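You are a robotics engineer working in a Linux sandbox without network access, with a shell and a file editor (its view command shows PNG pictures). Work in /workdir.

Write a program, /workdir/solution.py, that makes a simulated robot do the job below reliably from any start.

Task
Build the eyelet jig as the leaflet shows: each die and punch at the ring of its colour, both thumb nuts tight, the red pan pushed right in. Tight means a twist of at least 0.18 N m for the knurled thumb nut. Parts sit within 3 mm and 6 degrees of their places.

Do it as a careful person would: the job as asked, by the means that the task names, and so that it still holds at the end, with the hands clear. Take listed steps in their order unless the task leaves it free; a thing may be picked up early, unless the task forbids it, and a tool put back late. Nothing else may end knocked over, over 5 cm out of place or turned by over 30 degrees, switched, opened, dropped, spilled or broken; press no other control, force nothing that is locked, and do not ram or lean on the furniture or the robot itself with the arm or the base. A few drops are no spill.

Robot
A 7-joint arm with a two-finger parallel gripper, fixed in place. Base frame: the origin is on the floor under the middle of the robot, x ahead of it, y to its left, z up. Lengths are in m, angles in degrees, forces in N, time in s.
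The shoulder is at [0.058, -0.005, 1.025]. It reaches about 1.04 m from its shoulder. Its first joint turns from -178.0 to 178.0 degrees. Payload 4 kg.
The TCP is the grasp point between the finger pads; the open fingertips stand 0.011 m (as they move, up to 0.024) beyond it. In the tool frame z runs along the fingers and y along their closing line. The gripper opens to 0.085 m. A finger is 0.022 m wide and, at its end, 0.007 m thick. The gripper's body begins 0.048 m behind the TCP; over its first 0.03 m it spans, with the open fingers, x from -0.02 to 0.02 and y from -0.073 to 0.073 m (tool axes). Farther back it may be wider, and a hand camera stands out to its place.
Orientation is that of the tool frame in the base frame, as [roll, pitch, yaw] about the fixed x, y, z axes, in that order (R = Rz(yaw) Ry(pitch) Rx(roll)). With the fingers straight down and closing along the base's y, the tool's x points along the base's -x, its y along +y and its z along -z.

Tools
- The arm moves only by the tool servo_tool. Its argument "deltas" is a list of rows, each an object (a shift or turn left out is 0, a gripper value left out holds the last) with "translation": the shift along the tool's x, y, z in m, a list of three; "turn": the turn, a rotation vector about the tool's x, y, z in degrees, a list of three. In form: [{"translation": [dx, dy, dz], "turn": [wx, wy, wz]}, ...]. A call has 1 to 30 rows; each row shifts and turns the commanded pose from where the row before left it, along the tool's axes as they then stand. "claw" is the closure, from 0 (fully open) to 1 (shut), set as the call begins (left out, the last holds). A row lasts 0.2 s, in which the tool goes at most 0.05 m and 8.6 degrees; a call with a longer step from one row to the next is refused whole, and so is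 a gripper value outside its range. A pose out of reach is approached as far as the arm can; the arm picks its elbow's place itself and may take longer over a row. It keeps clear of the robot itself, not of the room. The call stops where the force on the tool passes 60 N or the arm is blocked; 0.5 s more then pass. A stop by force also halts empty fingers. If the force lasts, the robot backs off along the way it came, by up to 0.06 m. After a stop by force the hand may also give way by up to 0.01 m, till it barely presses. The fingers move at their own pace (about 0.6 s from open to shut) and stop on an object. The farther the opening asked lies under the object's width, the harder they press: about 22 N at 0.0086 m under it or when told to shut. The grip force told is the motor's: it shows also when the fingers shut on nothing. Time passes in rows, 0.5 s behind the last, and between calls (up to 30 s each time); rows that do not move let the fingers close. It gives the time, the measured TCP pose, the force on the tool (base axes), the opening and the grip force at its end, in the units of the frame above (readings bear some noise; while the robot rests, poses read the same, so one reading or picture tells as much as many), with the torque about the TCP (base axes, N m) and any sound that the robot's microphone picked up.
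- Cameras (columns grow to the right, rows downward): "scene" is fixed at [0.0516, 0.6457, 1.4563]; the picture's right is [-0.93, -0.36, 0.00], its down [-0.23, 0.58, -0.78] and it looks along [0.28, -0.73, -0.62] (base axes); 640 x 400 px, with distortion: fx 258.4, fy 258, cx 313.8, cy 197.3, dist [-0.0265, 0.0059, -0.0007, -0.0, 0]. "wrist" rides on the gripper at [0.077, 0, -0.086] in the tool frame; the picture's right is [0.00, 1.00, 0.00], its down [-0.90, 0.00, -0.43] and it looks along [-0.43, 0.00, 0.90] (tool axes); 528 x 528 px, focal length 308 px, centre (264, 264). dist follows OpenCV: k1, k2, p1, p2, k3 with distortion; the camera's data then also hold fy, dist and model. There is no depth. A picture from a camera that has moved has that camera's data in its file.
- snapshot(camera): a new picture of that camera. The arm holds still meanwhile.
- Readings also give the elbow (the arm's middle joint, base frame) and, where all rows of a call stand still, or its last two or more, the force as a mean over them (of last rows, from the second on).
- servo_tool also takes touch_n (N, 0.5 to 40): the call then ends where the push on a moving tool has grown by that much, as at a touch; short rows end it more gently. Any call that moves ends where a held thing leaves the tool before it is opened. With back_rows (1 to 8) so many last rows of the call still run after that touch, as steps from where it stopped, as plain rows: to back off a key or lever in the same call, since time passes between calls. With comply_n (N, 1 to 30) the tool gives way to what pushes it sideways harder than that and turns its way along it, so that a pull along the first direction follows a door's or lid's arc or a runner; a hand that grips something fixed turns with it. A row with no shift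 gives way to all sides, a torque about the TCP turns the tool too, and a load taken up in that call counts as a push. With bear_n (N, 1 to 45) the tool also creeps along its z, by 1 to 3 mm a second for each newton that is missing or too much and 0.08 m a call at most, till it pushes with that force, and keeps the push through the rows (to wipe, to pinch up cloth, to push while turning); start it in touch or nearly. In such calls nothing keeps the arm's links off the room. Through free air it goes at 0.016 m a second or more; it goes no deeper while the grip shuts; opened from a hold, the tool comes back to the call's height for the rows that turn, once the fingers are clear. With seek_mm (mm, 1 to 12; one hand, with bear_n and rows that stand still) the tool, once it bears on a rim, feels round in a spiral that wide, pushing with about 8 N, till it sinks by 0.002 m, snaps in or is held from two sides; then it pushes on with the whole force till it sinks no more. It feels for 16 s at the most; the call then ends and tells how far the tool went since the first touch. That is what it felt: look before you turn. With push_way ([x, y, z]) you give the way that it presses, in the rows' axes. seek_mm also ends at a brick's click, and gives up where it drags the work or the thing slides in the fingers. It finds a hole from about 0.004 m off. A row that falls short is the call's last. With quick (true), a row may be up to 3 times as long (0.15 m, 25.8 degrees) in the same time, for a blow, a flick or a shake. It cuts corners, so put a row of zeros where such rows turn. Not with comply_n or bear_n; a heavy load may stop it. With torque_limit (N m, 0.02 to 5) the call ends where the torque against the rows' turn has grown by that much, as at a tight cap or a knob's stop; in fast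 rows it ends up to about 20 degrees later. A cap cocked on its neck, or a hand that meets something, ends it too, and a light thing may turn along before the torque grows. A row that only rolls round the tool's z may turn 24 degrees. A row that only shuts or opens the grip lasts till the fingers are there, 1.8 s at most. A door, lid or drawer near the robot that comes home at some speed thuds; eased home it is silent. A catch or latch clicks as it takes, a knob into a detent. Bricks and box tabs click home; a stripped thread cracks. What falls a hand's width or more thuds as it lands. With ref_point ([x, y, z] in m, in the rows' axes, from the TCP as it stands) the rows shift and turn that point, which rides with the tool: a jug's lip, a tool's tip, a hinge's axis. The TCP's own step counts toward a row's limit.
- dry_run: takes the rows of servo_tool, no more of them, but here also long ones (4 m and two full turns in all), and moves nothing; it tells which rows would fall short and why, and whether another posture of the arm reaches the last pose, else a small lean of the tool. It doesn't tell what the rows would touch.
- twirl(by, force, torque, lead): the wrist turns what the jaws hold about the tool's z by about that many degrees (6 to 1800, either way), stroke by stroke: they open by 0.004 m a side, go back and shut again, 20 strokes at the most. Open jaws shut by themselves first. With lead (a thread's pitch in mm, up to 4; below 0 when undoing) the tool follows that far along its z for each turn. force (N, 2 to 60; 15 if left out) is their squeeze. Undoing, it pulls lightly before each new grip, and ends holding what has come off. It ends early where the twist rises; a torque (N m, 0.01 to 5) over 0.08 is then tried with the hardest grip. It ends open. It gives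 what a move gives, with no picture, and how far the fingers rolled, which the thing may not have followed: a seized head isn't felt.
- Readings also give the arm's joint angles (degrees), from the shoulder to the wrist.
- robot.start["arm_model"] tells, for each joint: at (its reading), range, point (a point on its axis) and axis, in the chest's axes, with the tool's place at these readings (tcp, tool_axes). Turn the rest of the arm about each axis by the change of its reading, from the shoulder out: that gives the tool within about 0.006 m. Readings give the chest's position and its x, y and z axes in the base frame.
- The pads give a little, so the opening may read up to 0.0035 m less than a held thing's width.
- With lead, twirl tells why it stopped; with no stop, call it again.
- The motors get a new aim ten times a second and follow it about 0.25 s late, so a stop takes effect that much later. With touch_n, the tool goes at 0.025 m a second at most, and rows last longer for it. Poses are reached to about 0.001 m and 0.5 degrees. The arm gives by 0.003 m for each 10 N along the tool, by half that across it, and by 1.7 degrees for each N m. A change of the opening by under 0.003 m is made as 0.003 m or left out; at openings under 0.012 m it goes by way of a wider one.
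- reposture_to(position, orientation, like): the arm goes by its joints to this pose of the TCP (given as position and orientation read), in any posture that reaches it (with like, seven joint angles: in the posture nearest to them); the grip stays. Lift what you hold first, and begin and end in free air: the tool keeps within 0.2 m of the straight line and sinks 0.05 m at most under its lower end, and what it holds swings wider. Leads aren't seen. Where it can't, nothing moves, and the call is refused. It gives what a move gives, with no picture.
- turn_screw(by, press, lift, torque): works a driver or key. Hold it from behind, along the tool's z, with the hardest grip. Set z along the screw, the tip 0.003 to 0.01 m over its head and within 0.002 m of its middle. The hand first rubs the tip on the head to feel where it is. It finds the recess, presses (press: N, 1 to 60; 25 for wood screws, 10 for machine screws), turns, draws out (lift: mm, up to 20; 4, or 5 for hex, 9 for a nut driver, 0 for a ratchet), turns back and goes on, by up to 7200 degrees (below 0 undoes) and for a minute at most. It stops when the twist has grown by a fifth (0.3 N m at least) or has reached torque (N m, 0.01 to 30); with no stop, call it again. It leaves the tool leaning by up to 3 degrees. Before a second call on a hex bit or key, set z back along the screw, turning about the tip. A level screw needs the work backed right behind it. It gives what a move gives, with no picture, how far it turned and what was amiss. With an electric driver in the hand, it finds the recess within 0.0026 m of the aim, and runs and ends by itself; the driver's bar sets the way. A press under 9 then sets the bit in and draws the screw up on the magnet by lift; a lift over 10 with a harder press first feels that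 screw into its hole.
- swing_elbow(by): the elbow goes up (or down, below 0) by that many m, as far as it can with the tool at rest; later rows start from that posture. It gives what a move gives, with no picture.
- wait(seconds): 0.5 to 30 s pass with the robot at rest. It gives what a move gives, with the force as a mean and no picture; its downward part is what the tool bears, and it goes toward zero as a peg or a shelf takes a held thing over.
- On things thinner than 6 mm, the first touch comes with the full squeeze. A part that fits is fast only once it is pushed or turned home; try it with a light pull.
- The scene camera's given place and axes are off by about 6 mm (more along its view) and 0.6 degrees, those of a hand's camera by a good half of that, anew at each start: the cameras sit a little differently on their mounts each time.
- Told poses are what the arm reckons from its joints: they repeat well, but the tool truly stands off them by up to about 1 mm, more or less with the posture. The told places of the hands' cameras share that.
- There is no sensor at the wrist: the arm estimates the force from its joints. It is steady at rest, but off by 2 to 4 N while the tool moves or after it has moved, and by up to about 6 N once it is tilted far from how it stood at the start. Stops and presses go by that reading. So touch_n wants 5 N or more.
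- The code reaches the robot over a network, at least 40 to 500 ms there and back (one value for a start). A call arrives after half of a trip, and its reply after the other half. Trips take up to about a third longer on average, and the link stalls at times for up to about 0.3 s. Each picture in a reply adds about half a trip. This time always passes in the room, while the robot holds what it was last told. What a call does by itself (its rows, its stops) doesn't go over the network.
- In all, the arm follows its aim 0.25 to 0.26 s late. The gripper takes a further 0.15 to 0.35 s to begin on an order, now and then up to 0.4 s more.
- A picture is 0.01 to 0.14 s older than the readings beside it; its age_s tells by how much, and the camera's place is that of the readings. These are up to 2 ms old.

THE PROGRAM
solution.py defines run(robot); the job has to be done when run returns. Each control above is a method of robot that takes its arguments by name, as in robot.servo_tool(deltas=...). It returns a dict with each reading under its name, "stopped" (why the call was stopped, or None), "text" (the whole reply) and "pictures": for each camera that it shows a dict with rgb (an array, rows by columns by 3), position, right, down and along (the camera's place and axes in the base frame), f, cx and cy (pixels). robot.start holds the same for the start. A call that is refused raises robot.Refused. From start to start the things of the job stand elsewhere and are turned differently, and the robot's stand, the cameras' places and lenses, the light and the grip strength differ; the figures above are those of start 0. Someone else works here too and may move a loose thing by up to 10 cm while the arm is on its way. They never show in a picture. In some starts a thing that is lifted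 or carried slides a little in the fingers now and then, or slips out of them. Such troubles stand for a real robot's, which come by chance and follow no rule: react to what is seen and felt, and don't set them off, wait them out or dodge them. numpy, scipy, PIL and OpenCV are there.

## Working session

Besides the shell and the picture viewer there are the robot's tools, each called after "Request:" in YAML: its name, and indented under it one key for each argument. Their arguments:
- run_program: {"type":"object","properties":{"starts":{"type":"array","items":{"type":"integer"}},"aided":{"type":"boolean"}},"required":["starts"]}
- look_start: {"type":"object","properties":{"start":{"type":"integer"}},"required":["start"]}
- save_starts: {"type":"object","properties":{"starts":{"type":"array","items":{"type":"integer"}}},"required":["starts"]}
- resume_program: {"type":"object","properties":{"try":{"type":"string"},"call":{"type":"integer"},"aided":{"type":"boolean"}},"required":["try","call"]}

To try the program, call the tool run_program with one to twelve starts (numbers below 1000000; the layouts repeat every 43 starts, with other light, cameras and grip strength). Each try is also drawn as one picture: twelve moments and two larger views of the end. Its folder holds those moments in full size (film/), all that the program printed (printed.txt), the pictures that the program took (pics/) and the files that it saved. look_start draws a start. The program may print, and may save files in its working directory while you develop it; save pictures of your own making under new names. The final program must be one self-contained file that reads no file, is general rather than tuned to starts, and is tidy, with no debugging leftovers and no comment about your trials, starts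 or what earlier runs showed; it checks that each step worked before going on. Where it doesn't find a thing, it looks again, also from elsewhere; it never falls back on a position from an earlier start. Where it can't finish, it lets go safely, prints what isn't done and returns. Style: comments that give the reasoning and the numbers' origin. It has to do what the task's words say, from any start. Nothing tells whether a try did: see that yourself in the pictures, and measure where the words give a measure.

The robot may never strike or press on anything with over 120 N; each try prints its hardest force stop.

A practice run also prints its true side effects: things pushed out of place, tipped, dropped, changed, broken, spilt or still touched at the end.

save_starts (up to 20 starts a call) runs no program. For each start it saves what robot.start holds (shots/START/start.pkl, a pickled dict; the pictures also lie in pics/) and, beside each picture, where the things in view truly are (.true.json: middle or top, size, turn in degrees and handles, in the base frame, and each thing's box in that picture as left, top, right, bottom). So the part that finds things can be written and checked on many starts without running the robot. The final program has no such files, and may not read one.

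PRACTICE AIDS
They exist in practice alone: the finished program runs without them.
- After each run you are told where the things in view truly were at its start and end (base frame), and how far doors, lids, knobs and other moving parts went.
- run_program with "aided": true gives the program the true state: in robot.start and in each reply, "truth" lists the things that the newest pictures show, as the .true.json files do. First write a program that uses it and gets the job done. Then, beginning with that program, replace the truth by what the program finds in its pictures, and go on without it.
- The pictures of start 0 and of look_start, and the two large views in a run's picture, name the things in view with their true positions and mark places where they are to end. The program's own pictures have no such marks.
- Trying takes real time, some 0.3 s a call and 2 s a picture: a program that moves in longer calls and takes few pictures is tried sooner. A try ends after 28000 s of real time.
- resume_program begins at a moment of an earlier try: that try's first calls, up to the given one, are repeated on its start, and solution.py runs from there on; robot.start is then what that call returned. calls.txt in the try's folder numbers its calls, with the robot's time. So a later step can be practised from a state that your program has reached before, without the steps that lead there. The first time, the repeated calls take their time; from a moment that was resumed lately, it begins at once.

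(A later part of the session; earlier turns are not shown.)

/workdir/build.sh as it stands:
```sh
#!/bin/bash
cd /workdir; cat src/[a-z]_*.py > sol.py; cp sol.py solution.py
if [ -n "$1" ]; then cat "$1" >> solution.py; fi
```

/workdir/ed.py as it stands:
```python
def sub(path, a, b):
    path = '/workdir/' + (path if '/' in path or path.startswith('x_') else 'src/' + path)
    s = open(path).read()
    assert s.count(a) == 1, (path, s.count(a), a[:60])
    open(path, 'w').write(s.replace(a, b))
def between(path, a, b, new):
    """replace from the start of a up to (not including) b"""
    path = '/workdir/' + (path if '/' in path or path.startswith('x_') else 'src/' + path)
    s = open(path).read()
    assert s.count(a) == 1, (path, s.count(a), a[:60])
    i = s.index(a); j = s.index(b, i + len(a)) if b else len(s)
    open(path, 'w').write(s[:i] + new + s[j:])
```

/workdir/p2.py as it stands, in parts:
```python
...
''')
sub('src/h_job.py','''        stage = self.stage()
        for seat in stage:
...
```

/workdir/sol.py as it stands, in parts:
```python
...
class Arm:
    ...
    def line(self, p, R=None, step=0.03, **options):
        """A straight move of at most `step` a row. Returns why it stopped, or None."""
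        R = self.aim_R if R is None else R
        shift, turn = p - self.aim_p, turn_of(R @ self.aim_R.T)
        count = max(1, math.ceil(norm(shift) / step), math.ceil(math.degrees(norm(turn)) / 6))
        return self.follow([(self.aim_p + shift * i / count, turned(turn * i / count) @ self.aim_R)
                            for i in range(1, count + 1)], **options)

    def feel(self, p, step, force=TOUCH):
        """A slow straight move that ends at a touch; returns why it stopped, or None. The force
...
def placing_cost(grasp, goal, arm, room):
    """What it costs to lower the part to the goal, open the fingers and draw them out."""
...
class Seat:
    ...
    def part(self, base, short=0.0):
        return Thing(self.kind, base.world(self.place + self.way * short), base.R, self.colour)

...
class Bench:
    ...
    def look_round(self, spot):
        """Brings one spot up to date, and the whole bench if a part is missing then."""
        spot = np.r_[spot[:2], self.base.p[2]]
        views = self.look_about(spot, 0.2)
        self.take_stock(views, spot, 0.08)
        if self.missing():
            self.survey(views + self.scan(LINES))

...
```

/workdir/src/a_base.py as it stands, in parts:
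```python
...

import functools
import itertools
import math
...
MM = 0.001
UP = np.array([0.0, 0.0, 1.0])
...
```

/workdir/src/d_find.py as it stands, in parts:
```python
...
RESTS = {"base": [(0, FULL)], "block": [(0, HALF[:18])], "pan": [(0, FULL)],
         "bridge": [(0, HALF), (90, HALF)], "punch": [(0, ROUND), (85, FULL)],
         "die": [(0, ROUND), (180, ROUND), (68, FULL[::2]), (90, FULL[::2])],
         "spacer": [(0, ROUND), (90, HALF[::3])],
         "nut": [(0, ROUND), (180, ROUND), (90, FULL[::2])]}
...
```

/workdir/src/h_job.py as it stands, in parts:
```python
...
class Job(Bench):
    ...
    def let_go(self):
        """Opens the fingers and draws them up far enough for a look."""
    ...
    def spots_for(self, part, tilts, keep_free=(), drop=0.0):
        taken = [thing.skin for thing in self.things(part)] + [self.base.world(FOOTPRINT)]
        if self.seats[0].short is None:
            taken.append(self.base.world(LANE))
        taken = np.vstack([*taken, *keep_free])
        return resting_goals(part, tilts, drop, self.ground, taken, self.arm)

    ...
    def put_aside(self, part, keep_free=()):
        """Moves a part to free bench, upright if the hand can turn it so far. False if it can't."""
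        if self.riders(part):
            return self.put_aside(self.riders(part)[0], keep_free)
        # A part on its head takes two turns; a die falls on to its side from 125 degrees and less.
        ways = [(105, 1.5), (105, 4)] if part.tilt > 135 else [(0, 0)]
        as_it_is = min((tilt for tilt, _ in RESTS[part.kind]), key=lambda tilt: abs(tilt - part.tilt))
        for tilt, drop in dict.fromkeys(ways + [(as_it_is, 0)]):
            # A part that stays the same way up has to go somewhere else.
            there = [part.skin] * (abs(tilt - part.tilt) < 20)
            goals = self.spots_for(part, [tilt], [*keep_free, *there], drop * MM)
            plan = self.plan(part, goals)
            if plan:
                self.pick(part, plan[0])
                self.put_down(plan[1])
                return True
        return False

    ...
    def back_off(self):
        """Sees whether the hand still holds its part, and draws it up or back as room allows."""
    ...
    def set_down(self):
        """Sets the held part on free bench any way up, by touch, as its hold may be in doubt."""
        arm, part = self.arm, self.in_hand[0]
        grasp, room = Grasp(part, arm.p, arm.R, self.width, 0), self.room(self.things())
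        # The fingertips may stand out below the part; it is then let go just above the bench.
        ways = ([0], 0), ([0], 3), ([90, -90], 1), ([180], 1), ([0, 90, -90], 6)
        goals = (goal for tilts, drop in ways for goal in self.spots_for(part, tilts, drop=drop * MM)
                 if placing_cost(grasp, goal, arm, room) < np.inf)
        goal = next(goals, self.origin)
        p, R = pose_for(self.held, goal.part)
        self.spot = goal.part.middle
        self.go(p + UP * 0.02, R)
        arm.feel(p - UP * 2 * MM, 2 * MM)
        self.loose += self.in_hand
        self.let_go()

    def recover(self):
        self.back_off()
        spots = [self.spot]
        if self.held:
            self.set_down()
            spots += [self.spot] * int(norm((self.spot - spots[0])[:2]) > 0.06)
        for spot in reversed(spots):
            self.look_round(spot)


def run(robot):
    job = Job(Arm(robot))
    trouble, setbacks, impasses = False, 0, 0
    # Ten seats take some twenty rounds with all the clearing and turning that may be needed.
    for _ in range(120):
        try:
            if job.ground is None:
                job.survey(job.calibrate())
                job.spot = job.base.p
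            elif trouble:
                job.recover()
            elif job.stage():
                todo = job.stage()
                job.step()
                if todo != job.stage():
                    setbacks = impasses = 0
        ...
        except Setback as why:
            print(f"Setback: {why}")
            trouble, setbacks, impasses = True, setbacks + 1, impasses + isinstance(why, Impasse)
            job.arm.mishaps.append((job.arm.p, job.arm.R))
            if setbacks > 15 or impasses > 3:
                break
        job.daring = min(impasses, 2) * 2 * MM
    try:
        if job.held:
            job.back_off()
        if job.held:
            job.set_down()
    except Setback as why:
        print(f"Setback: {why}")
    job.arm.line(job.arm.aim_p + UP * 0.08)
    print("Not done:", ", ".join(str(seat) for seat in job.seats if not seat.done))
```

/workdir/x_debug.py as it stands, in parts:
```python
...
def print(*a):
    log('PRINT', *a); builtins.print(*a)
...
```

```bash
cd /workdir && cat > /tmp/e1.py <<'EOF'
import sys; sys.path.insert(0,'/workdir')
from ed import *
f='src/h_job.py'
sub(f,"""        as_it_is = min((tilt for tilt, _ in RESTS[part.kind]), key=lambda tilt: abs(tilt - part.tilt))
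""","""        rests = [tilt for tilt, _ in RESTS[part.kind]]
        as_it_is = min(rests, key=lambda tilt: abs(tilt - part.tilt))
""")
sub(f,"""        goals = (goal for tilts, drop in ways for goal in self.spots_for(part, tilts, drop=drop * MM)
                 if placing_cost(grasp, goal, arm, room) < np.inf)
""","""        goals = (goal for tilts, drop in ways
                 for goal in self.spots_for(part, tilts, drop=drop * MM)
                 if placing_cost(grasp, goal, arm, room) < np.inf)
""")
sub(f,"""        for spot in reversed(spots):
            self.look_round(spot)

""","""        for spot in reversed(spots):
            self.look_round(spot)

    def withdraw(self):
        \"\"\"Leaves an unfinished job with empty fingers. A part for which there is no way to free
        bench is lowered where the hand is, till it touches.\"\"\"
        arm = self.arm
        with contextlib.suppress(Setback):
            if self.held:
                self.back_off()
            if self.held:
                self.set_down()
        with contextlib.suppress(Setback):
            if self.held:
                arm.feel(np.r_[arm.aim_p[:2], self.base.p[2]], 4 * MM)
                self.let_go()
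            arm.line(arm.aim_p + UP * 0.08)

""")
sub(f,"""    try:
        if job.held:
            job.back_off()
        if job.held:
            job.set_down()
    except Setback as why:
        print(f"Setback: {why}")
    job.arm.line(job.arm.aim_p + UP * 0.08)
""","""    job.withdraw()
""")
sub('src/a_base.py',"import functools\n","import contextlib\nimport functools\n")
EOF
python3 /tmp/e1.py && ./build.sh && awk 'length>100{print FILENAME":"FNR": "length}' src/*.py; python3 -c "import pyflakes" 2>&1; cat src/c_view.py src/d_find.py
```

```text
Traceback (most recent call last):
  File "<string>", line 1, in <module>
    import pyflakes
ModuleNotFoundError: No module named 'pyflakes'


# ---------------------------------------------------------------------------
# Pictures, and fitting shapes to their edges
# ---------------------------------------------------------------------------

EDGE = 0.035  # slope of log brightness per pixel that counts as half an edge; grain is a third

# Colours are judged against the green bench in the same picture, which cancels exposure and cast.
# Each hue is (log red - log green, log blue - log green) less the bench's, measured on the parts.
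GREEN, BLUE, RED, WOOD, BRASS, GREY, BROWN, DARK, SEEN = (1 << bit for bit in range(9))
HUES = {GREEN: (0.0, 0.0), BLUE: (0.0, 0.2), RED: (0.7, 0.07), WOOD: (0.33, -0.19),
        BRASS: (0.32, -0.6), GREY: (0.145, 0.115), BROWN: (0.3, 0.0)}


def sample(image, pixels):
    """Look-up at an (n, m, 2) array of pixels; flags are not blended."""
    blend = cv2.INTER_NEAREST if image.dtype == np.uint16 else cv2.INTER_LINEAR
    return cv2.remap(image, pixels.astype(np.float32), None, blend, borderMode=cv2.BORDER_CONSTANT)


class View:
    """A wrist picture. `mount` is the camera's error on its bracket, shared by all views:
    a shift (m) and a turn (rad) in the camera's own axes."""

    def __init__(self, picture, tool_p, tool_R, width, mount):
        self.rgb = picture["rgb"]
        self.told_eye = np.array(picture["position"], float)
        self.told_axes = np.array([picture["right"], picture["down"], picture["along"]], float).T
        self.focal = np.array([picture["f"], picture.get("fy", picture["f"])])
        self.centre = np.array([picture["cx"], picture["cy"]]) - 0.5
        self.radial = picture.get("dist", (0.0, 0.0))[:2]
        self.tool_p, self.tool_R, self.mount = tool_p, tool_R, mount
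        # The logarithm makes an edge as strong in shadow as in light; the offset tames grain.
        self.log = cv2.GaussianBlur(np.log(self.rgb.astype(np.float32) + 25), (0, 0), 0.8)
        self.clear = self._clear_of_fingers(width)
        self.grain, self.flags = self._edge_directions(), self._colours()

    @property
    def eye(self):
        return self.told_eye + self.told_axes @ self.mount[:3]

    @property
    def axes(self):
        return self.told_axes @ turned(self.mount[3:])

    def project(self, points):
        seen = (points - self.eye) @ self.axes
        flat = seen[..., :2] / np.maximum(seen[..., 2:], 0.01)
        if any(self.radial):
            r2 = np.minimum((flat ** 2).sum(-1, keepdims=True), 2.0)
            flat = flat * (1 + self.radial[0] * r2 + self.radial[1] * r2 ** 2)
        return flat * self.focal + self.centre

    def _clear_of_fingers(self, width):
        clear = np.zeros(self.rgb.shape[:2], np.float32)
        clear[4:-4, 4:-4] = 1
        # Until the mount is known, the fingers may stand some millimetres off in the picture.
        margin = np.array([-1.0, 1.0]) * (1.0 if self.mount.any() else 5.0)
        for box in np.reshape(finger_boxes(width), (-1, 3, 2)):
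            corners = lattice(*(box + margin)) * MM @ self.tool_R.T + self.tool_p
            cv2.fillConvexPoly(clear, cv2.convexHull(self.project(corners).astype(np.int32)), 0)
        return clear

    def _edge_directions(self):
        """At each pixel (cos 2a, sin 2a) of the edge's normal; zero where the picture is flat."""
        dx = cv2.Sobel(self.log, -1, 1, 0, scale=0.125)
        dy = cv2.Sobel(self.log, -1, 0, 1, scale=0.125)
        xx, yy, xy = (dx * dx).sum(2), (dy * dy).sum(2), (dx * dy).sum(2)
        return np.dstack([xx - yy, 2 * xy]) / (xx + yy + EDGE ** 2)[..., None]

    def _colours(self):
        """At each pixel the flag of the nearest hue, and whether it is dark."""
        hue = self.log[..., ::2] - self.log[..., 1:2]
        bench = (hue.max(2) < 0) & (hue.sum(2) < -0.16) & (self.clear > 0)
        if bench.sum() < 500:
            return np.zeros(bench.shape, np.uint16)
        hue -= np.median(hue[bench], axis=0)
        light = self.log[..., 1] - np.median(self.log[bench, 1])
        misfit = [((hue - np.float32(centre)) ** 2).sum(2) for centre in HUES.values()]
        flags = np.array(list(HUES))[np.argmin(misfit, axis=0)]
        # Burnt-out and very dark pixels have lost the cast, so they only look blue.
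        flags[(flags == BLUE) & ((light > 0.25) | (light < -1.0))] = GREY
        # Black parts are under half as bright as the bench.
        flags |= DARK * ((light < -0.55) & (flags & (GREEN | GREY | BROWN) > 0))
        return ((flags | SEEN) * self.clear).astype(np.uint16)

    def shows(self, point):
        return sample(self.clear, self.project(point)[None, None])[0, 0] > 0.99

    def cover(self, things, grow=0):
        """The pixels that the things fill, grown by some pixels."""
        covered = np.zeros(self.flags.shape, np.uint8)
        for thing in things:
            for piece in thing.shape.pieces:
                pixels = np.clip(np.round(self.project(thing.world(piece))), -5000, 5000)
                cv2.fillConvexPoly(covered, cv2.convexHull(pixels.astype(np.int32)), 1)
        return cv2.dilate(covered, np.ones((2 * grow + 1,) * 2, np.uint8)) > 0

    def unhidden(self, points, thing, others):
        """Which of these points of the thing none of the others hides."""
        eye, shown = self.eye, np.ones(len(points), bool)
        ray = (thing.middle - eye) / norm(thing.middle - eye)
        for other in others:
            toward = other.middle - eye
            aside = norm(toward - ray * (toward @ ray))
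            if other is not thing and aside < other.shape.radius + thing.shape.radius:
                shown &= ~other.shape.hides(other.local(points), other.local(eye), -0.25 * MM)
        return shown

    def outline(self, thing, others=()):
        """The thing's edge points in sight (its own frame) and their normals in the picture."""
        eye = self.eye
        points, tangents = thing.shape.edges(thing.local(eye))
        shown = ~thing.shape.hides(points, thing.local(eye), -0.25 * MM)
        points, tangents = points[shown], tangents[shown]
        placed = thing.world(points)
        pixels = self.project(placed)
        along = self.project(thing.world(points + tangents * MM)) - pixels
        length = np.linalg.norm(along, axis=1)
        # An edge that points at the camera has no direction in the picture.
        full = self.focal[0] * MM / np.linalg.norm(placed - eye, axis=1)
        shown = (sample(self.clear, pixels[None])[0] > 0.99) & (length > 0.35 * full)
        shown &= self.unhidden(placed, thing, others)
        normals = along[shown, ::-1] * (1, -1) / length[shown, None]
        return points[shown], normals

    def find_edges(self, pixels, normals, reach):
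        """The strongest edge within `reach` pixels along each normal: its offset and weight."""
        steps = spread(reach + 1, 0.5)
        profile = sample(self.log, pixels[:, None] + normals[:, None] * steps[:, None])
        slope = np.linalg.norm(profile[:, 2:] - profile[:, :-2], axis=2)
        inner, steps = slope[:, 1:-1], steps[2:-2]
        peaks = (inner >= slope[:, :-2]) & (inner >= slope[:, 2:])
        best = (peaks * inner * np.exp(-0.7 * (steps / reach) ** 2)).argmax(1)
        rows = np.arange(len(best))
        left, top, right = slope[rows, best], slope[rows, best + 1], slope[rows, best + 2]
        offset = steps[best] + 0.25 * (right - left) / np.maximum(2 * top - left - right, 1e-6)
        weight = peaks[rows, best] * top ** 2 / (top ** 2 + (2 * EDGE) ** 2)
        return np.clip(offset, -reach - 1, reach + 1), weight


def agreement(thing, views, others=(), shifts=np.zeros((1, 3)), doubt=10):
    """How well the thing's edges lie on edges of the pictures (0 to 1), for each shift.
    So many points as `doubt` count as misses, so that a scrap of edge proves little."""
    total, count = np.zeros(len(shifts)), 0
    for view in views:
        points, normals = view.outline(thing, others)
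        if len(points) > 5:
            grain = sample(view.grain, view.project(thing.world(points) + shifts[:, None]))
            total += grain[..., 0] @ (normals[:, 0] ** 2 - normals[:, 1] ** 2)
            total += grain[..., 1] @ (2 * normals[:, 0] * normals[:, 1])
            count += len(points)
    return total / (count + doubt)


def matches(thing, views, others, reach):
    """For each view: edge points of the thing, the pixels where they show, normals, weights."""
    found = []
    for view in views:
        points, normals = view.outline(thing, others)
        if len(points) > 5:
            pixels = view.project(thing.world(points))
            offset, weight = view.find_edges(pixels, normals, reach)
            found.append((view, points, pixels + normals * offset[:, None], normals, weight))
    return found


def moved(thing, change):
    """The thing shifted by change[:3] and turned about its middle by change[3:]."""
    R = turned(change[3:6]) @ thing.R
    return thing.at(thing.middle + change[:3] - R @ thing.shape.middle, R)


def settle_on(thing, found, freedom, scale, mount_freedom=None):
    """Least squares of the matched edges. The columns of `freedom` are the ways in which the
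    pose may change, each as long as that change is likely to be; so for the camera's mount."""
    mount = found[0][0].mount
    start, count = mount.copy(), freedom.shape[1]
    weight = np.concatenate([match[4] for match in found])

    def misses(x):
        if mount_freedom is not None:
            mount[:] = start + mount_freedom @ x[count:]
        trial = moved(thing, freedom @ x[:count])
        return np.concatenate([((view.project(trial.world(points)) - pixels) * normals).sum(1)
                               for view, points, pixels, normals, _ in found])

    x = np.zeros(count + (0 if mount_freedom is None else mount_freedom.shape[1]))
    miss = misses(x)
    slope = np.array([(misses(x + 0.01 * unit) - miss) / 0.01 for unit in np.eye(len(x))]).T
    for width in (3 * scale, 2 * scale, scale, scale):
        # Cauchy weights drop edges that belong to something else.
        w = weight / (1 + (miss / width) ** 2)
        x -= np.linalg.solve(slope.T @ (slope * w[:, None]) + np.eye(len(x)),
                             slope.T @ (w * miss) + x)
        miss = misses(x)
    return moved(thing, freedom @ x[:count])


def freedom_of(x=5.0, y=5.0, z=0.0, tip=0.0, yaw=5.0):
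    """Likely errors of a pose, in mm and degrees, as the columns that settle_on takes."""
    sizes = np.r_[np.array([x, y, z]) * MM, np.radians([tip, tip, yaw])]
    return np.diag(sizes)[:, sizes > 0]


def refine(thing, views, others=(), freedom=freedom_of(), reaches=(3.0, 2.0, 1.5)):
    """The pose near the given one at which the thing's edges fit the pictures best."""
    others = [other for other in others if other is not thing]
    for reach in reaches:
        found = matches(thing, views, others, reach)
        if found:
            thing = settle_on(thing, found, freedom, reach / 3)
    return thing


# ---------------------------------------------------------------------------
# Finding the parts
# ---------------------------------------------------------------------------

# The flags that a part's pixels carry. Steel is grey where it faces the ceiling and dark where
# it mirrors the bench.
PAINT = {"blue": BLUE, "red": RED, "wood": WOOD, "brass": BRASS, "black": DARK,
         "steel": GREY | DARK}

# How each kind can come to rest: its tilt, and the bearings worth trying. A die on its side stands
# on its head's rim, or leans on its shank's end too, at 68 degrees; a punch leans so at 85.
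ROUND, HALF, FULL = [0], range(0, 180, 5), range(0, 360, 10)
RESTS = {"base": [(0, FULL)], "block": [(0, HALF[:18])], "pan": [(0, FULL)],
         "bridge": [(0, HALF), (90, HALF)], "punch": [(0, ROUND), (85, FULL)],
         "die": [(0, ROUND), (180, ROUND), (68, FULL[::2]), (90, FULL[::2])],
         "spacer": [(0, ROUND), (90, HALF[::3])],
         "nut": [(0, ROUND), (180, ROUND), (90, FULL[::2])]}
# Heights (mm) at which a part can stand on another: the block has deep and shallow holes.
FLOORS = {"pan": (3, 14), "block": (5, 13, 24), "base": (APRON_TOP, BASE_TOP), "bridge": (16,)}


def at_rest(kind, colour, tilt):
    """The part tilted about its x, its middle over the origin and its lowest point at z = 0."""
    thing = Thing(kind, np.zeros(3), rot(0, tilt), colour)
    return thing.at(-np.r_[thing.middle[:2], thing.bottom])


@functools.cache
def stencil(kind, tilt, yaw, cell):
    """A filter for the mean over a resting part's plan, less the mean over a rim round it."""
    model = at_rest(kind, None, tilt)
    steps = spread(model.shape.radius + 4 * cell, cell)
    below = model.local(lattice(steps, steps, [-0.01]) @ rot(2, yaw))
    plan = model.shape.hides(below, model.local(100 * UP), 0).reshape(len(steps), -1)
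    rim = ndimage.distance_transform_edt(~plan)
    rim = (rim > 1) & (rim <= 4)
    return np.float32(plan / plan.sum() - rim / rim.sum())


class Chart:
    """The pictures laid over each other on level planes above a square of the bench."""

    def __init__(self, views, centre, reach, without=(), cell=2 * MM, yaw=0.0):
        """The pixels that the things `without` fill are left out."""
        self.views, self.cell, self.centre, self.R = views, cell, centre, rot(2, yaw)
        self.steps = spread(reach, cell)
        self.cells = lattice(self.steps, self.steps, [0]) @ self.R.T + centre
        self.cells = self.cells.reshape(len(self.steps), -1, 3)
        self.flags = [view.flags * ~view.cover(without, 2) for view in views]
        self.layers = {}

    def layer(self, height):
        """Each picture's flags on the plane at about this height."""
        height = round(height / (4 * MM)) * 4 * MM
        if height not in self.layers:
            self.layers[height] = np.array([sample(flags, view.project(self.cells + UP * height))
                                            for view, flags in zip(self.views, self.flags)])
        return self.layers[height]

    def index(self, points):
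        return (((points - self.centre) @ self.R - self.steps[0]) / self.cell)[..., :2]

    def read(self, values, points):
        """What a map over these cells holds under each point."""
        index = np.moveaxis(self.index(points), -1, 0)
        return ndimage.map_coordinates(values, index, order=1, mode="nearest")

    def share(self, paint, height=0.0):
        """For each cell, the share of the pictures that show this paint there. It is near one
        only inside a thing of that paint: what lies higher or lower is smeared."""
        flags = self.layer(height)
        return ((flags & paint > 0).sum(0) / ((flags > 0).sum(0) + 0.5)).astype(np.float32)

    def candidates(self, kind, colour, tilt, yaws, count, rise=0.0):
        """The likeliest (score, pose) of a resting part: its paint in its plan and not round it."""
        model = at_rest(kind, colour, tilt)
< truncated lines 297-357 >
...hing, views, others, paint):
    """The share of the thing's visible points that carry these flags."""
    inner = np.vstack([0.7 * piece + 0.3 * piece.mean(0) for piece in thing.shape.pieces])
    inner, flags = thing.world(inner), [np.zeros(0, np.uint16)]
    for view in views:
        shown = view.unhidden(inner, thing, others)
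        flags.append(sample(view.flags, view.project(inner)[None])[0, shown])
    flags = np.concatenate(flags)
    return np.count_nonzero(flags & paint) / (np.count_nonzero(flags) + 1)


def sharpness(part):
    """How much of the usual agreement to expect. A bright stub on its side mirrors the bench."""
    return 0.7 if str(part) in ("nut", "brass die") and abs(part.R[2, 2]) < 0.5 else 1.0


def recognised(score, part, views, others):
    """Edges that agree well are proof enough; else the part's colour has to be there too."""
    return score > 0.62 or (score > 0.45 * sharpness(part)
                            and paint_share(part, views, others, PAINT[part.colour]) > 0.3)


def gap(part, other):
    """How far the part's skin and axis are from the other thing; below zero inside it."""
    axis = part.world(np.linspace(0, 2, 5)[:, None] * part.shape.middle * UP)
    return min(other.distance(np.vstack([part.skin, axis])).min(),
               part.distance(other.middle[None])[0])


def fits_among(part, others, bench_z, props=1, slack=0.0):
    """Whether the part can be there: sunk in nothing, and touching so many things or the bench.

    Heights are good to 3 mm and a leaflet's place to 6 mm; it is too steep to be the only prop.
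    The block's shape is solid, so its holes are allowed for.
    """
    sunk = {"die": 13 * MM, "punch": 21 * MM}.get(part.kind, 0) if part.tilt < 10 else 0
    kinds = np.array(["bench"] + [other.kind for other in others])
    gaps = np.array([part.bottom - bench_z] + [gap(part, other) for other in others])
    errors = np.where(kinds == "leaflet", 6, 3) * MM + slack
    touched = kinds[gaps < errors + 2 * MM]
    return ((gaps > -errors - sunk * (kinds == "block")).all() and len(touched) >= props
            and (touched != "leaflet").any())


def stands_on(part, stand):
    return stand.distance(np.r_[part.middle[:2], stand.p[2]][None])[0] < MM


def grounded(part, views, others, bench_z):
    """The part set on the floor under it, and whether there is one: pictures give its height to
    2 mm only. A flat part may also lie with one end on something."""
    if part.kind in ("pan", "bridge"):
        leaning = refine(part, views, others, freedom_of(z=3, tip=5), (4.0, 3.0, 2.0, 1.5))
        if (agreement(leaning, views, others)[0] > agreement(part, views, others)[0] + 0.08
                or any(gap(part, other) < -MM for other in others)):
            return leaning, True
    floors = [floor * MM for stand in others if stands_on(part, stand)
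              for floor in FLOORS.get(stand.kind, ())]
    error = min((part.bottom - bench_z - floor for floor in floors or [0]), key=abs)
    if abs(error) > 2.5 * MM:
        return part, False
    return refine(part.at(part.p - UP * error), views, others, reaches=(2.0, 1.5)), True


def askew(part):
    """Whether the part has to be laid flat before its pose is sure enough to fit it in. Pictures
    give a flat part's lean to 3 degrees only, and don't tell the ends of a nut on its rim."""
    if part.kind in LARGE:
        return abs((part.tilt + 45) % 90 - 45) > 0.5
    return part.kind == "nut" and sharpness(part) < 1


def worth(score, part, views):
    """One or two pictures alone are easily fooled by something else that is round."""
    return score * (1 if len(showing(part, views)) > 2 else 0.7)


def propose(chart, wanted, known, count, bench_z):
    """(agreement, part) for each pose on the chart's floor at which a wanted part may be."""
    proposals = []
    for kind, colour in sorted(set(wanted)):
        for tilt, yaws in RESTS[kind]:
            upright, large = yaws is ROUND, kind in LARGE
            # A short part's plan hardly tells its bearing.
            long = large or kind == "punch"
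            turns = ROUND if upright else spread(6, 2) if long else range(0, 360, 12)
            for blot, part in chart.candidates(kind, colour, tilt, yaws,
                                               count if upright else 2 + count // 3):
                views = showing(part, chart.views)
                score, part = fit(part, views, known, (7 if large else 4) * MM, turns,
                                  freedom_of(z=0 if large else 3, tip=8 if 0 < tilt < 180 else 0))
                # Any straight edge of something grey is half a bridge on its side.
                least = 0.58 if large and tilt else 0.45 * (sharpness(part) if blot > 0.45 else 1)
                if score > least and paint_share(part, views, known, PAINT[colour]) > 0.4:
                    # A nut on its head looks like an upright one but for its height.
                    part, level_floor = grounded(part, views, known, bench_z)
                    score = agreement(part, views, known)[0] - 0.1 * (not level_floor)
                    proposals.append((worth(score, part, views), part))
    return proposals


def leans(kind):
    """The turns to try on an upright part. A flat part's plan already shows its bearing."""
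    if kind in LARGE:
        return [rot(1, pitch) @ rot(0, roll) for pitch in spread(42, 6) for roll in spread(48, 8)]
    step = 12 if kind == "punch" else 20
    return [rot(2, yaw) @ rot(0, tilt)
            for yaw in range(0, 360, step) for tilt in range(10, 180, step)]


def propose_leaning(chart, kind, colour, known, foreign):
    """The same for a part that leans on something or lies across it. Patches of its paint at any
    height up to the studs' tell where its widest piece may be; then every lean is tried."""
    head, bench_z, proposals, tried = SHAPES[kind].widest, chart.centre[2], [], []
    seeds = [seed for height in np.arange(8, STUD_TOP + 12, 8) * MM
             for seed in chart.candidates(kind, colour, *RESTS[kind][0], 20, height - head[2])
             if not foreign(seed[1])]
    shifts = lattice(spread(4, 2), spread(4, 2), spread(6, 3)) * MM
    for _, seed in sorted(seeds, key=lambda seed: -seed[0]):
        centre, views = seed.world(head), showing(seed, chart.views, 4)
        gaps = [thing.distance(centre[None])[0] for thing in known]
        if (len(tried) == 8 or len(views) < 3 or min(gaps) < 3 * MM
                or any(norm(centre - there) < 12 * MM for there in tried)):
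            continue
        near = [thing for thing, apart in zip(known, gaps) if apart < 2 * seed.shape.radius]
        trials = [seed.at(centre - seed.R @ turn @ head, seed.R @ turn) for turn in leans(kind)]
        trials = [trial for trial in trials if fits_among(trial, near, bench_z, 1, 6 * MM)]
        tried += [centre] * bool(trials)
        scores = [agreement(trial, views, near, shifts) for trial in trials]
        for trial, score in sorted(zip(trials, scores), key=lambda pair: -pair[1].max())[:5]:
            part = refine(trial.at(trial.p + shifts[score.argmax()]), views, near,
                          freedom_of(z=5, tip=10, yaw=10), (4.0, 3.0, 3.0, 2.0, 1.5))
            score = agreement(part, views, near)[0]
            # The bench alone props up no leaning part.
            props = 1 + (part.bottom < bench_z + 3 * MM)
            if (score > (0.6 if kind in LARGE else 0.5) and fits_among(part, near, bench_z, props)
                    and paint_share(part, views, near, PAINT[colour]) > 0.4):
                # So much freedom gains a wrong pose some agreement too.
                proposals.append((worth(score - 0.04, part, views), part))
    return proposals


def find_parts(views, centre, reach, wanted, known, ground=None, credible=lambda part: True):
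    """The wanted (kind, colour)s within reach of a point of the bench, as far as they show.

    Large parts come first, since they hide or carry small ones. True poses agree to 0.6 and more,
    a part taken for its like or the wrong way up to a fifth less, so the best claim wins.
    A weaker claim also has to be `credible`.
    """
    wanted, found = list(wanted), []
    chart = Chart(views, centre, reach, [thing for thing in known if thing.kind == "leaflet"])

    def foreign(part):
        """Deeper among strange things than a small part's own blot on the map would be."""
        return ground and part.kind not in LARGE and ground.depth(part.middle) > 18 * MM

    def resting(large):
        kinds = [(kind, colour) for kind, colour in wanted if (kind in LARGE) == large]
        proposals = propose(chart, kinds, known + found, 20, centre[2])
        for stand in known + found:
            for floor in FLOORS.get(stand.kind, ()) if showing(stand, views) else ():
                top = Chart(showing(stand, views), stand.p + UP * floor * MM, stand.shape.radius)
                proposals += propose(top, kinds, known + found, 4, centre[2])
        return proposals

    def claim(proposals, least=0.0):
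        for score, part in sorted(proposals, key=lambda proposal: -proposal[0]):
            if (score > least and (part.kind, part.colour) in wanted and not foreign(part)
                    and (score > 0.6 or credible(part))
                    and fits_among(part, known + found, centre[2])):
                wanted.remove((part.kind, part.colour))
                found.append(part)

    for large in (True, False):
        proposals = resting(large)
        claim(proposals, 0.6)
        for kind, colour in sorted(set(wanted)):
            if (kind in LARGE) == large and kind != "block":
                proposals += propose_leaning(chart, kind, colour, known + found, foreign)
        claim(proposals)
    return found


def spot_base(view):
    """The base in one picture, or None. Its known size tells how far below it the bench is."""
    seeds = []
    for depth in np.arange(0.25, 0.65, 0.02):
        centre = view.eye - view.axes[:, 2] * depth / view.axes[2, 2]
        seeds += Chart([view], centre, depth, cell=5 * MM).candidates("base", "blue", 0, FULL, 1)
    seeds = [seed for _, seed in sorted(seeds, key=lambda seed: -seed[0])[:5]]
    fits = [fit(seed, [view], (), 8 * MM, spread(6, 2), freedom_of(10, 10, 10)) for seed in seeds]
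    score, base = max(fits, key=lambda found: found[0], default=(0, None))
    return base if score > 0.55 else None


def slab(kind, p, R, box):
    return Thing(kind, p, R, shape=Shape(boxes=[np.array(box) / MM], mesh=12))


def paper_feet(chart, way):
    """The cells at which most pictures step up to light grey, going toward the bearing `way`."""
    steps, seen = 0, 0.5
    for view, flags in zip(chart.views, chart.flags):
        front, rear = (view.project(chart.cells + level(way) * side * 4 * MM) for side in (-1, 1))
        both = (sample(flags, front) > 0) & (sample(flags, rear) > 0)
        rise = (sample(view.log, rear) - sample(view.log, front))[..., 1]
        steps, seen = steps + (both & (rise > 0.15) & (sample(flags, rear) & GREY > 0)), seen + both
    return steps / seen > 0.55


def find_leaflets(views, base, azimuth):
    """The wall and the leaflets that lean before it, and the bearing toward them.

    They stand in a row behind the base. The longest straight foot gives the row's direction.
    """
    chart = Chart(views, base.p, 0.3, [base], cell=3 * MM)
    feet = chart.cells[paper_feet(chart, azimuth)] - base.p
    ways, bins = azimuth + spread(60, 0.25), np.arange(0.02, 0.3, MM)
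    votes = np.array([np.histogram(feet @ level(way), bins)[0] for way in ways], float)
    votes = ndimage.gaussian_filter(votes, 3)
    way, at = np.unravel_index(votes.argmax(), votes.shape)
    back = ways[way]
    if votes[way, at] < 10:
        return [], azimuth
    chart = Chart(views, base.p + level(back) * bins[at], 0.6, [base], 3 * MM, back)
    band = (chart.steps > -0.045) & (chart.steps < 0.06)
    feet = ndimage.binary_opening(paper_feet(chart, back)[band], np.ones((1, 10)))
    # Parts in front of a foot break it, but by less than the gap between two leaflets.
    runs = ndimage.binary_closing(feet.any(0), np.ones(11))
    runs = ndimage.label(ndimage.binary_opening(runs, np.ones(30)))[0]
    # A leaflet is 0.42 by 0.32 m and leans back by 30 degrees, its top close to the wall.
    found = [slab("wall", chart.centre, chart.R, (0.175, 0.3, -0.8, 0.8, 0, 0.6))]
    for (run,) in ndimage.find_objects(runs):
        foot = np.median(chart.steps[band][feet[:, run].argmax(0)][feet[:, run].any(0)])
        right, left = chart.steps[run][[0, -1]] + (-4 * MM, 4 * MM)
        unseen = max(0.42 - (left - right), 0)
        right, left = right - unseen * (right < 0), left + unseen * (left > 0)
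        found.append(slab("leaflet", chart.centre + level(back) * foot, chart.R @ rot(1, 30),
                          (0, 0.06, right, left, 0, 0.33)))
    return found, back


class Ground:
    """What else is on the bench, as distance maps: `room` from strange things, which are taken to
    be 30 mm high, and `inland` from all that isn't green bench."""

    HEIGHT = 30 * MM

    def __init__(self, views, centre, back, known):
        self.chart = chart = Chart(views, centre, 0.5, known, yaw=back)
        unseen = chart.share(SEEN) == 0
        under = np.zeros(unseen.shape, bool)
        for thing in known:
            if thing.kind in SHAPES:
                apart = np.linalg.norm(chart.cells - thing.middle, axis=2)
                near = apart < thing.shape.radius + 0.03
                under[near] |= thing.distance(chart.cells[near] + UP * 5 * MM) < 0.02
        green = (chart.share(GREEN) > 0.3) | (unseen & under)
        # The next bench is plain grey, and the floor in front of the bench is no obstacle.
        flat = green | ndimage.binary_opening(chart.share(GREY) > 0.6, np.ones((20, 20)))
        flat[:np.argmax(green.sum(1) > 50) + 3] = True
        # Leaflets are known as they are; a part that rolls up to one must stay within reach.
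        for leaflet in (thing for thing in known if thing.kind == "leaflet"):
            flat |= leaflet.distance(chart.cells.reshape(-1, 3)).reshape(flat.shape) < 12 * MM
        # Specks and the crack between the benches are under 12 mm wide.
        strange = ndimage.binary_opening(~flat, np.ones((6, 6)))
        self.room, self.skin = self._distance(strange), chart.cells[strange] + UP * self.HEIGHT
        self.inland = self._distance(ndimage.binary_opening(~green, np.ones((4, 4))))

    def _distance(self, mask):
        edt = ndimage.distance_transform_edt
        return (edt(~mask) - edt(mask)) * self.chart.cell

    def from_edges(self, points):
        return self.chart.read(self.inland, points)

    def depth(self, point):
        return -self.chart.read(self.room, point[None])[0]

    def distance(self, points):
        above = points[:, 2] - self.chart.centre[2] - self.HEIGHT
        return np.maximum(self.chart.read(self.room, points), above)
```

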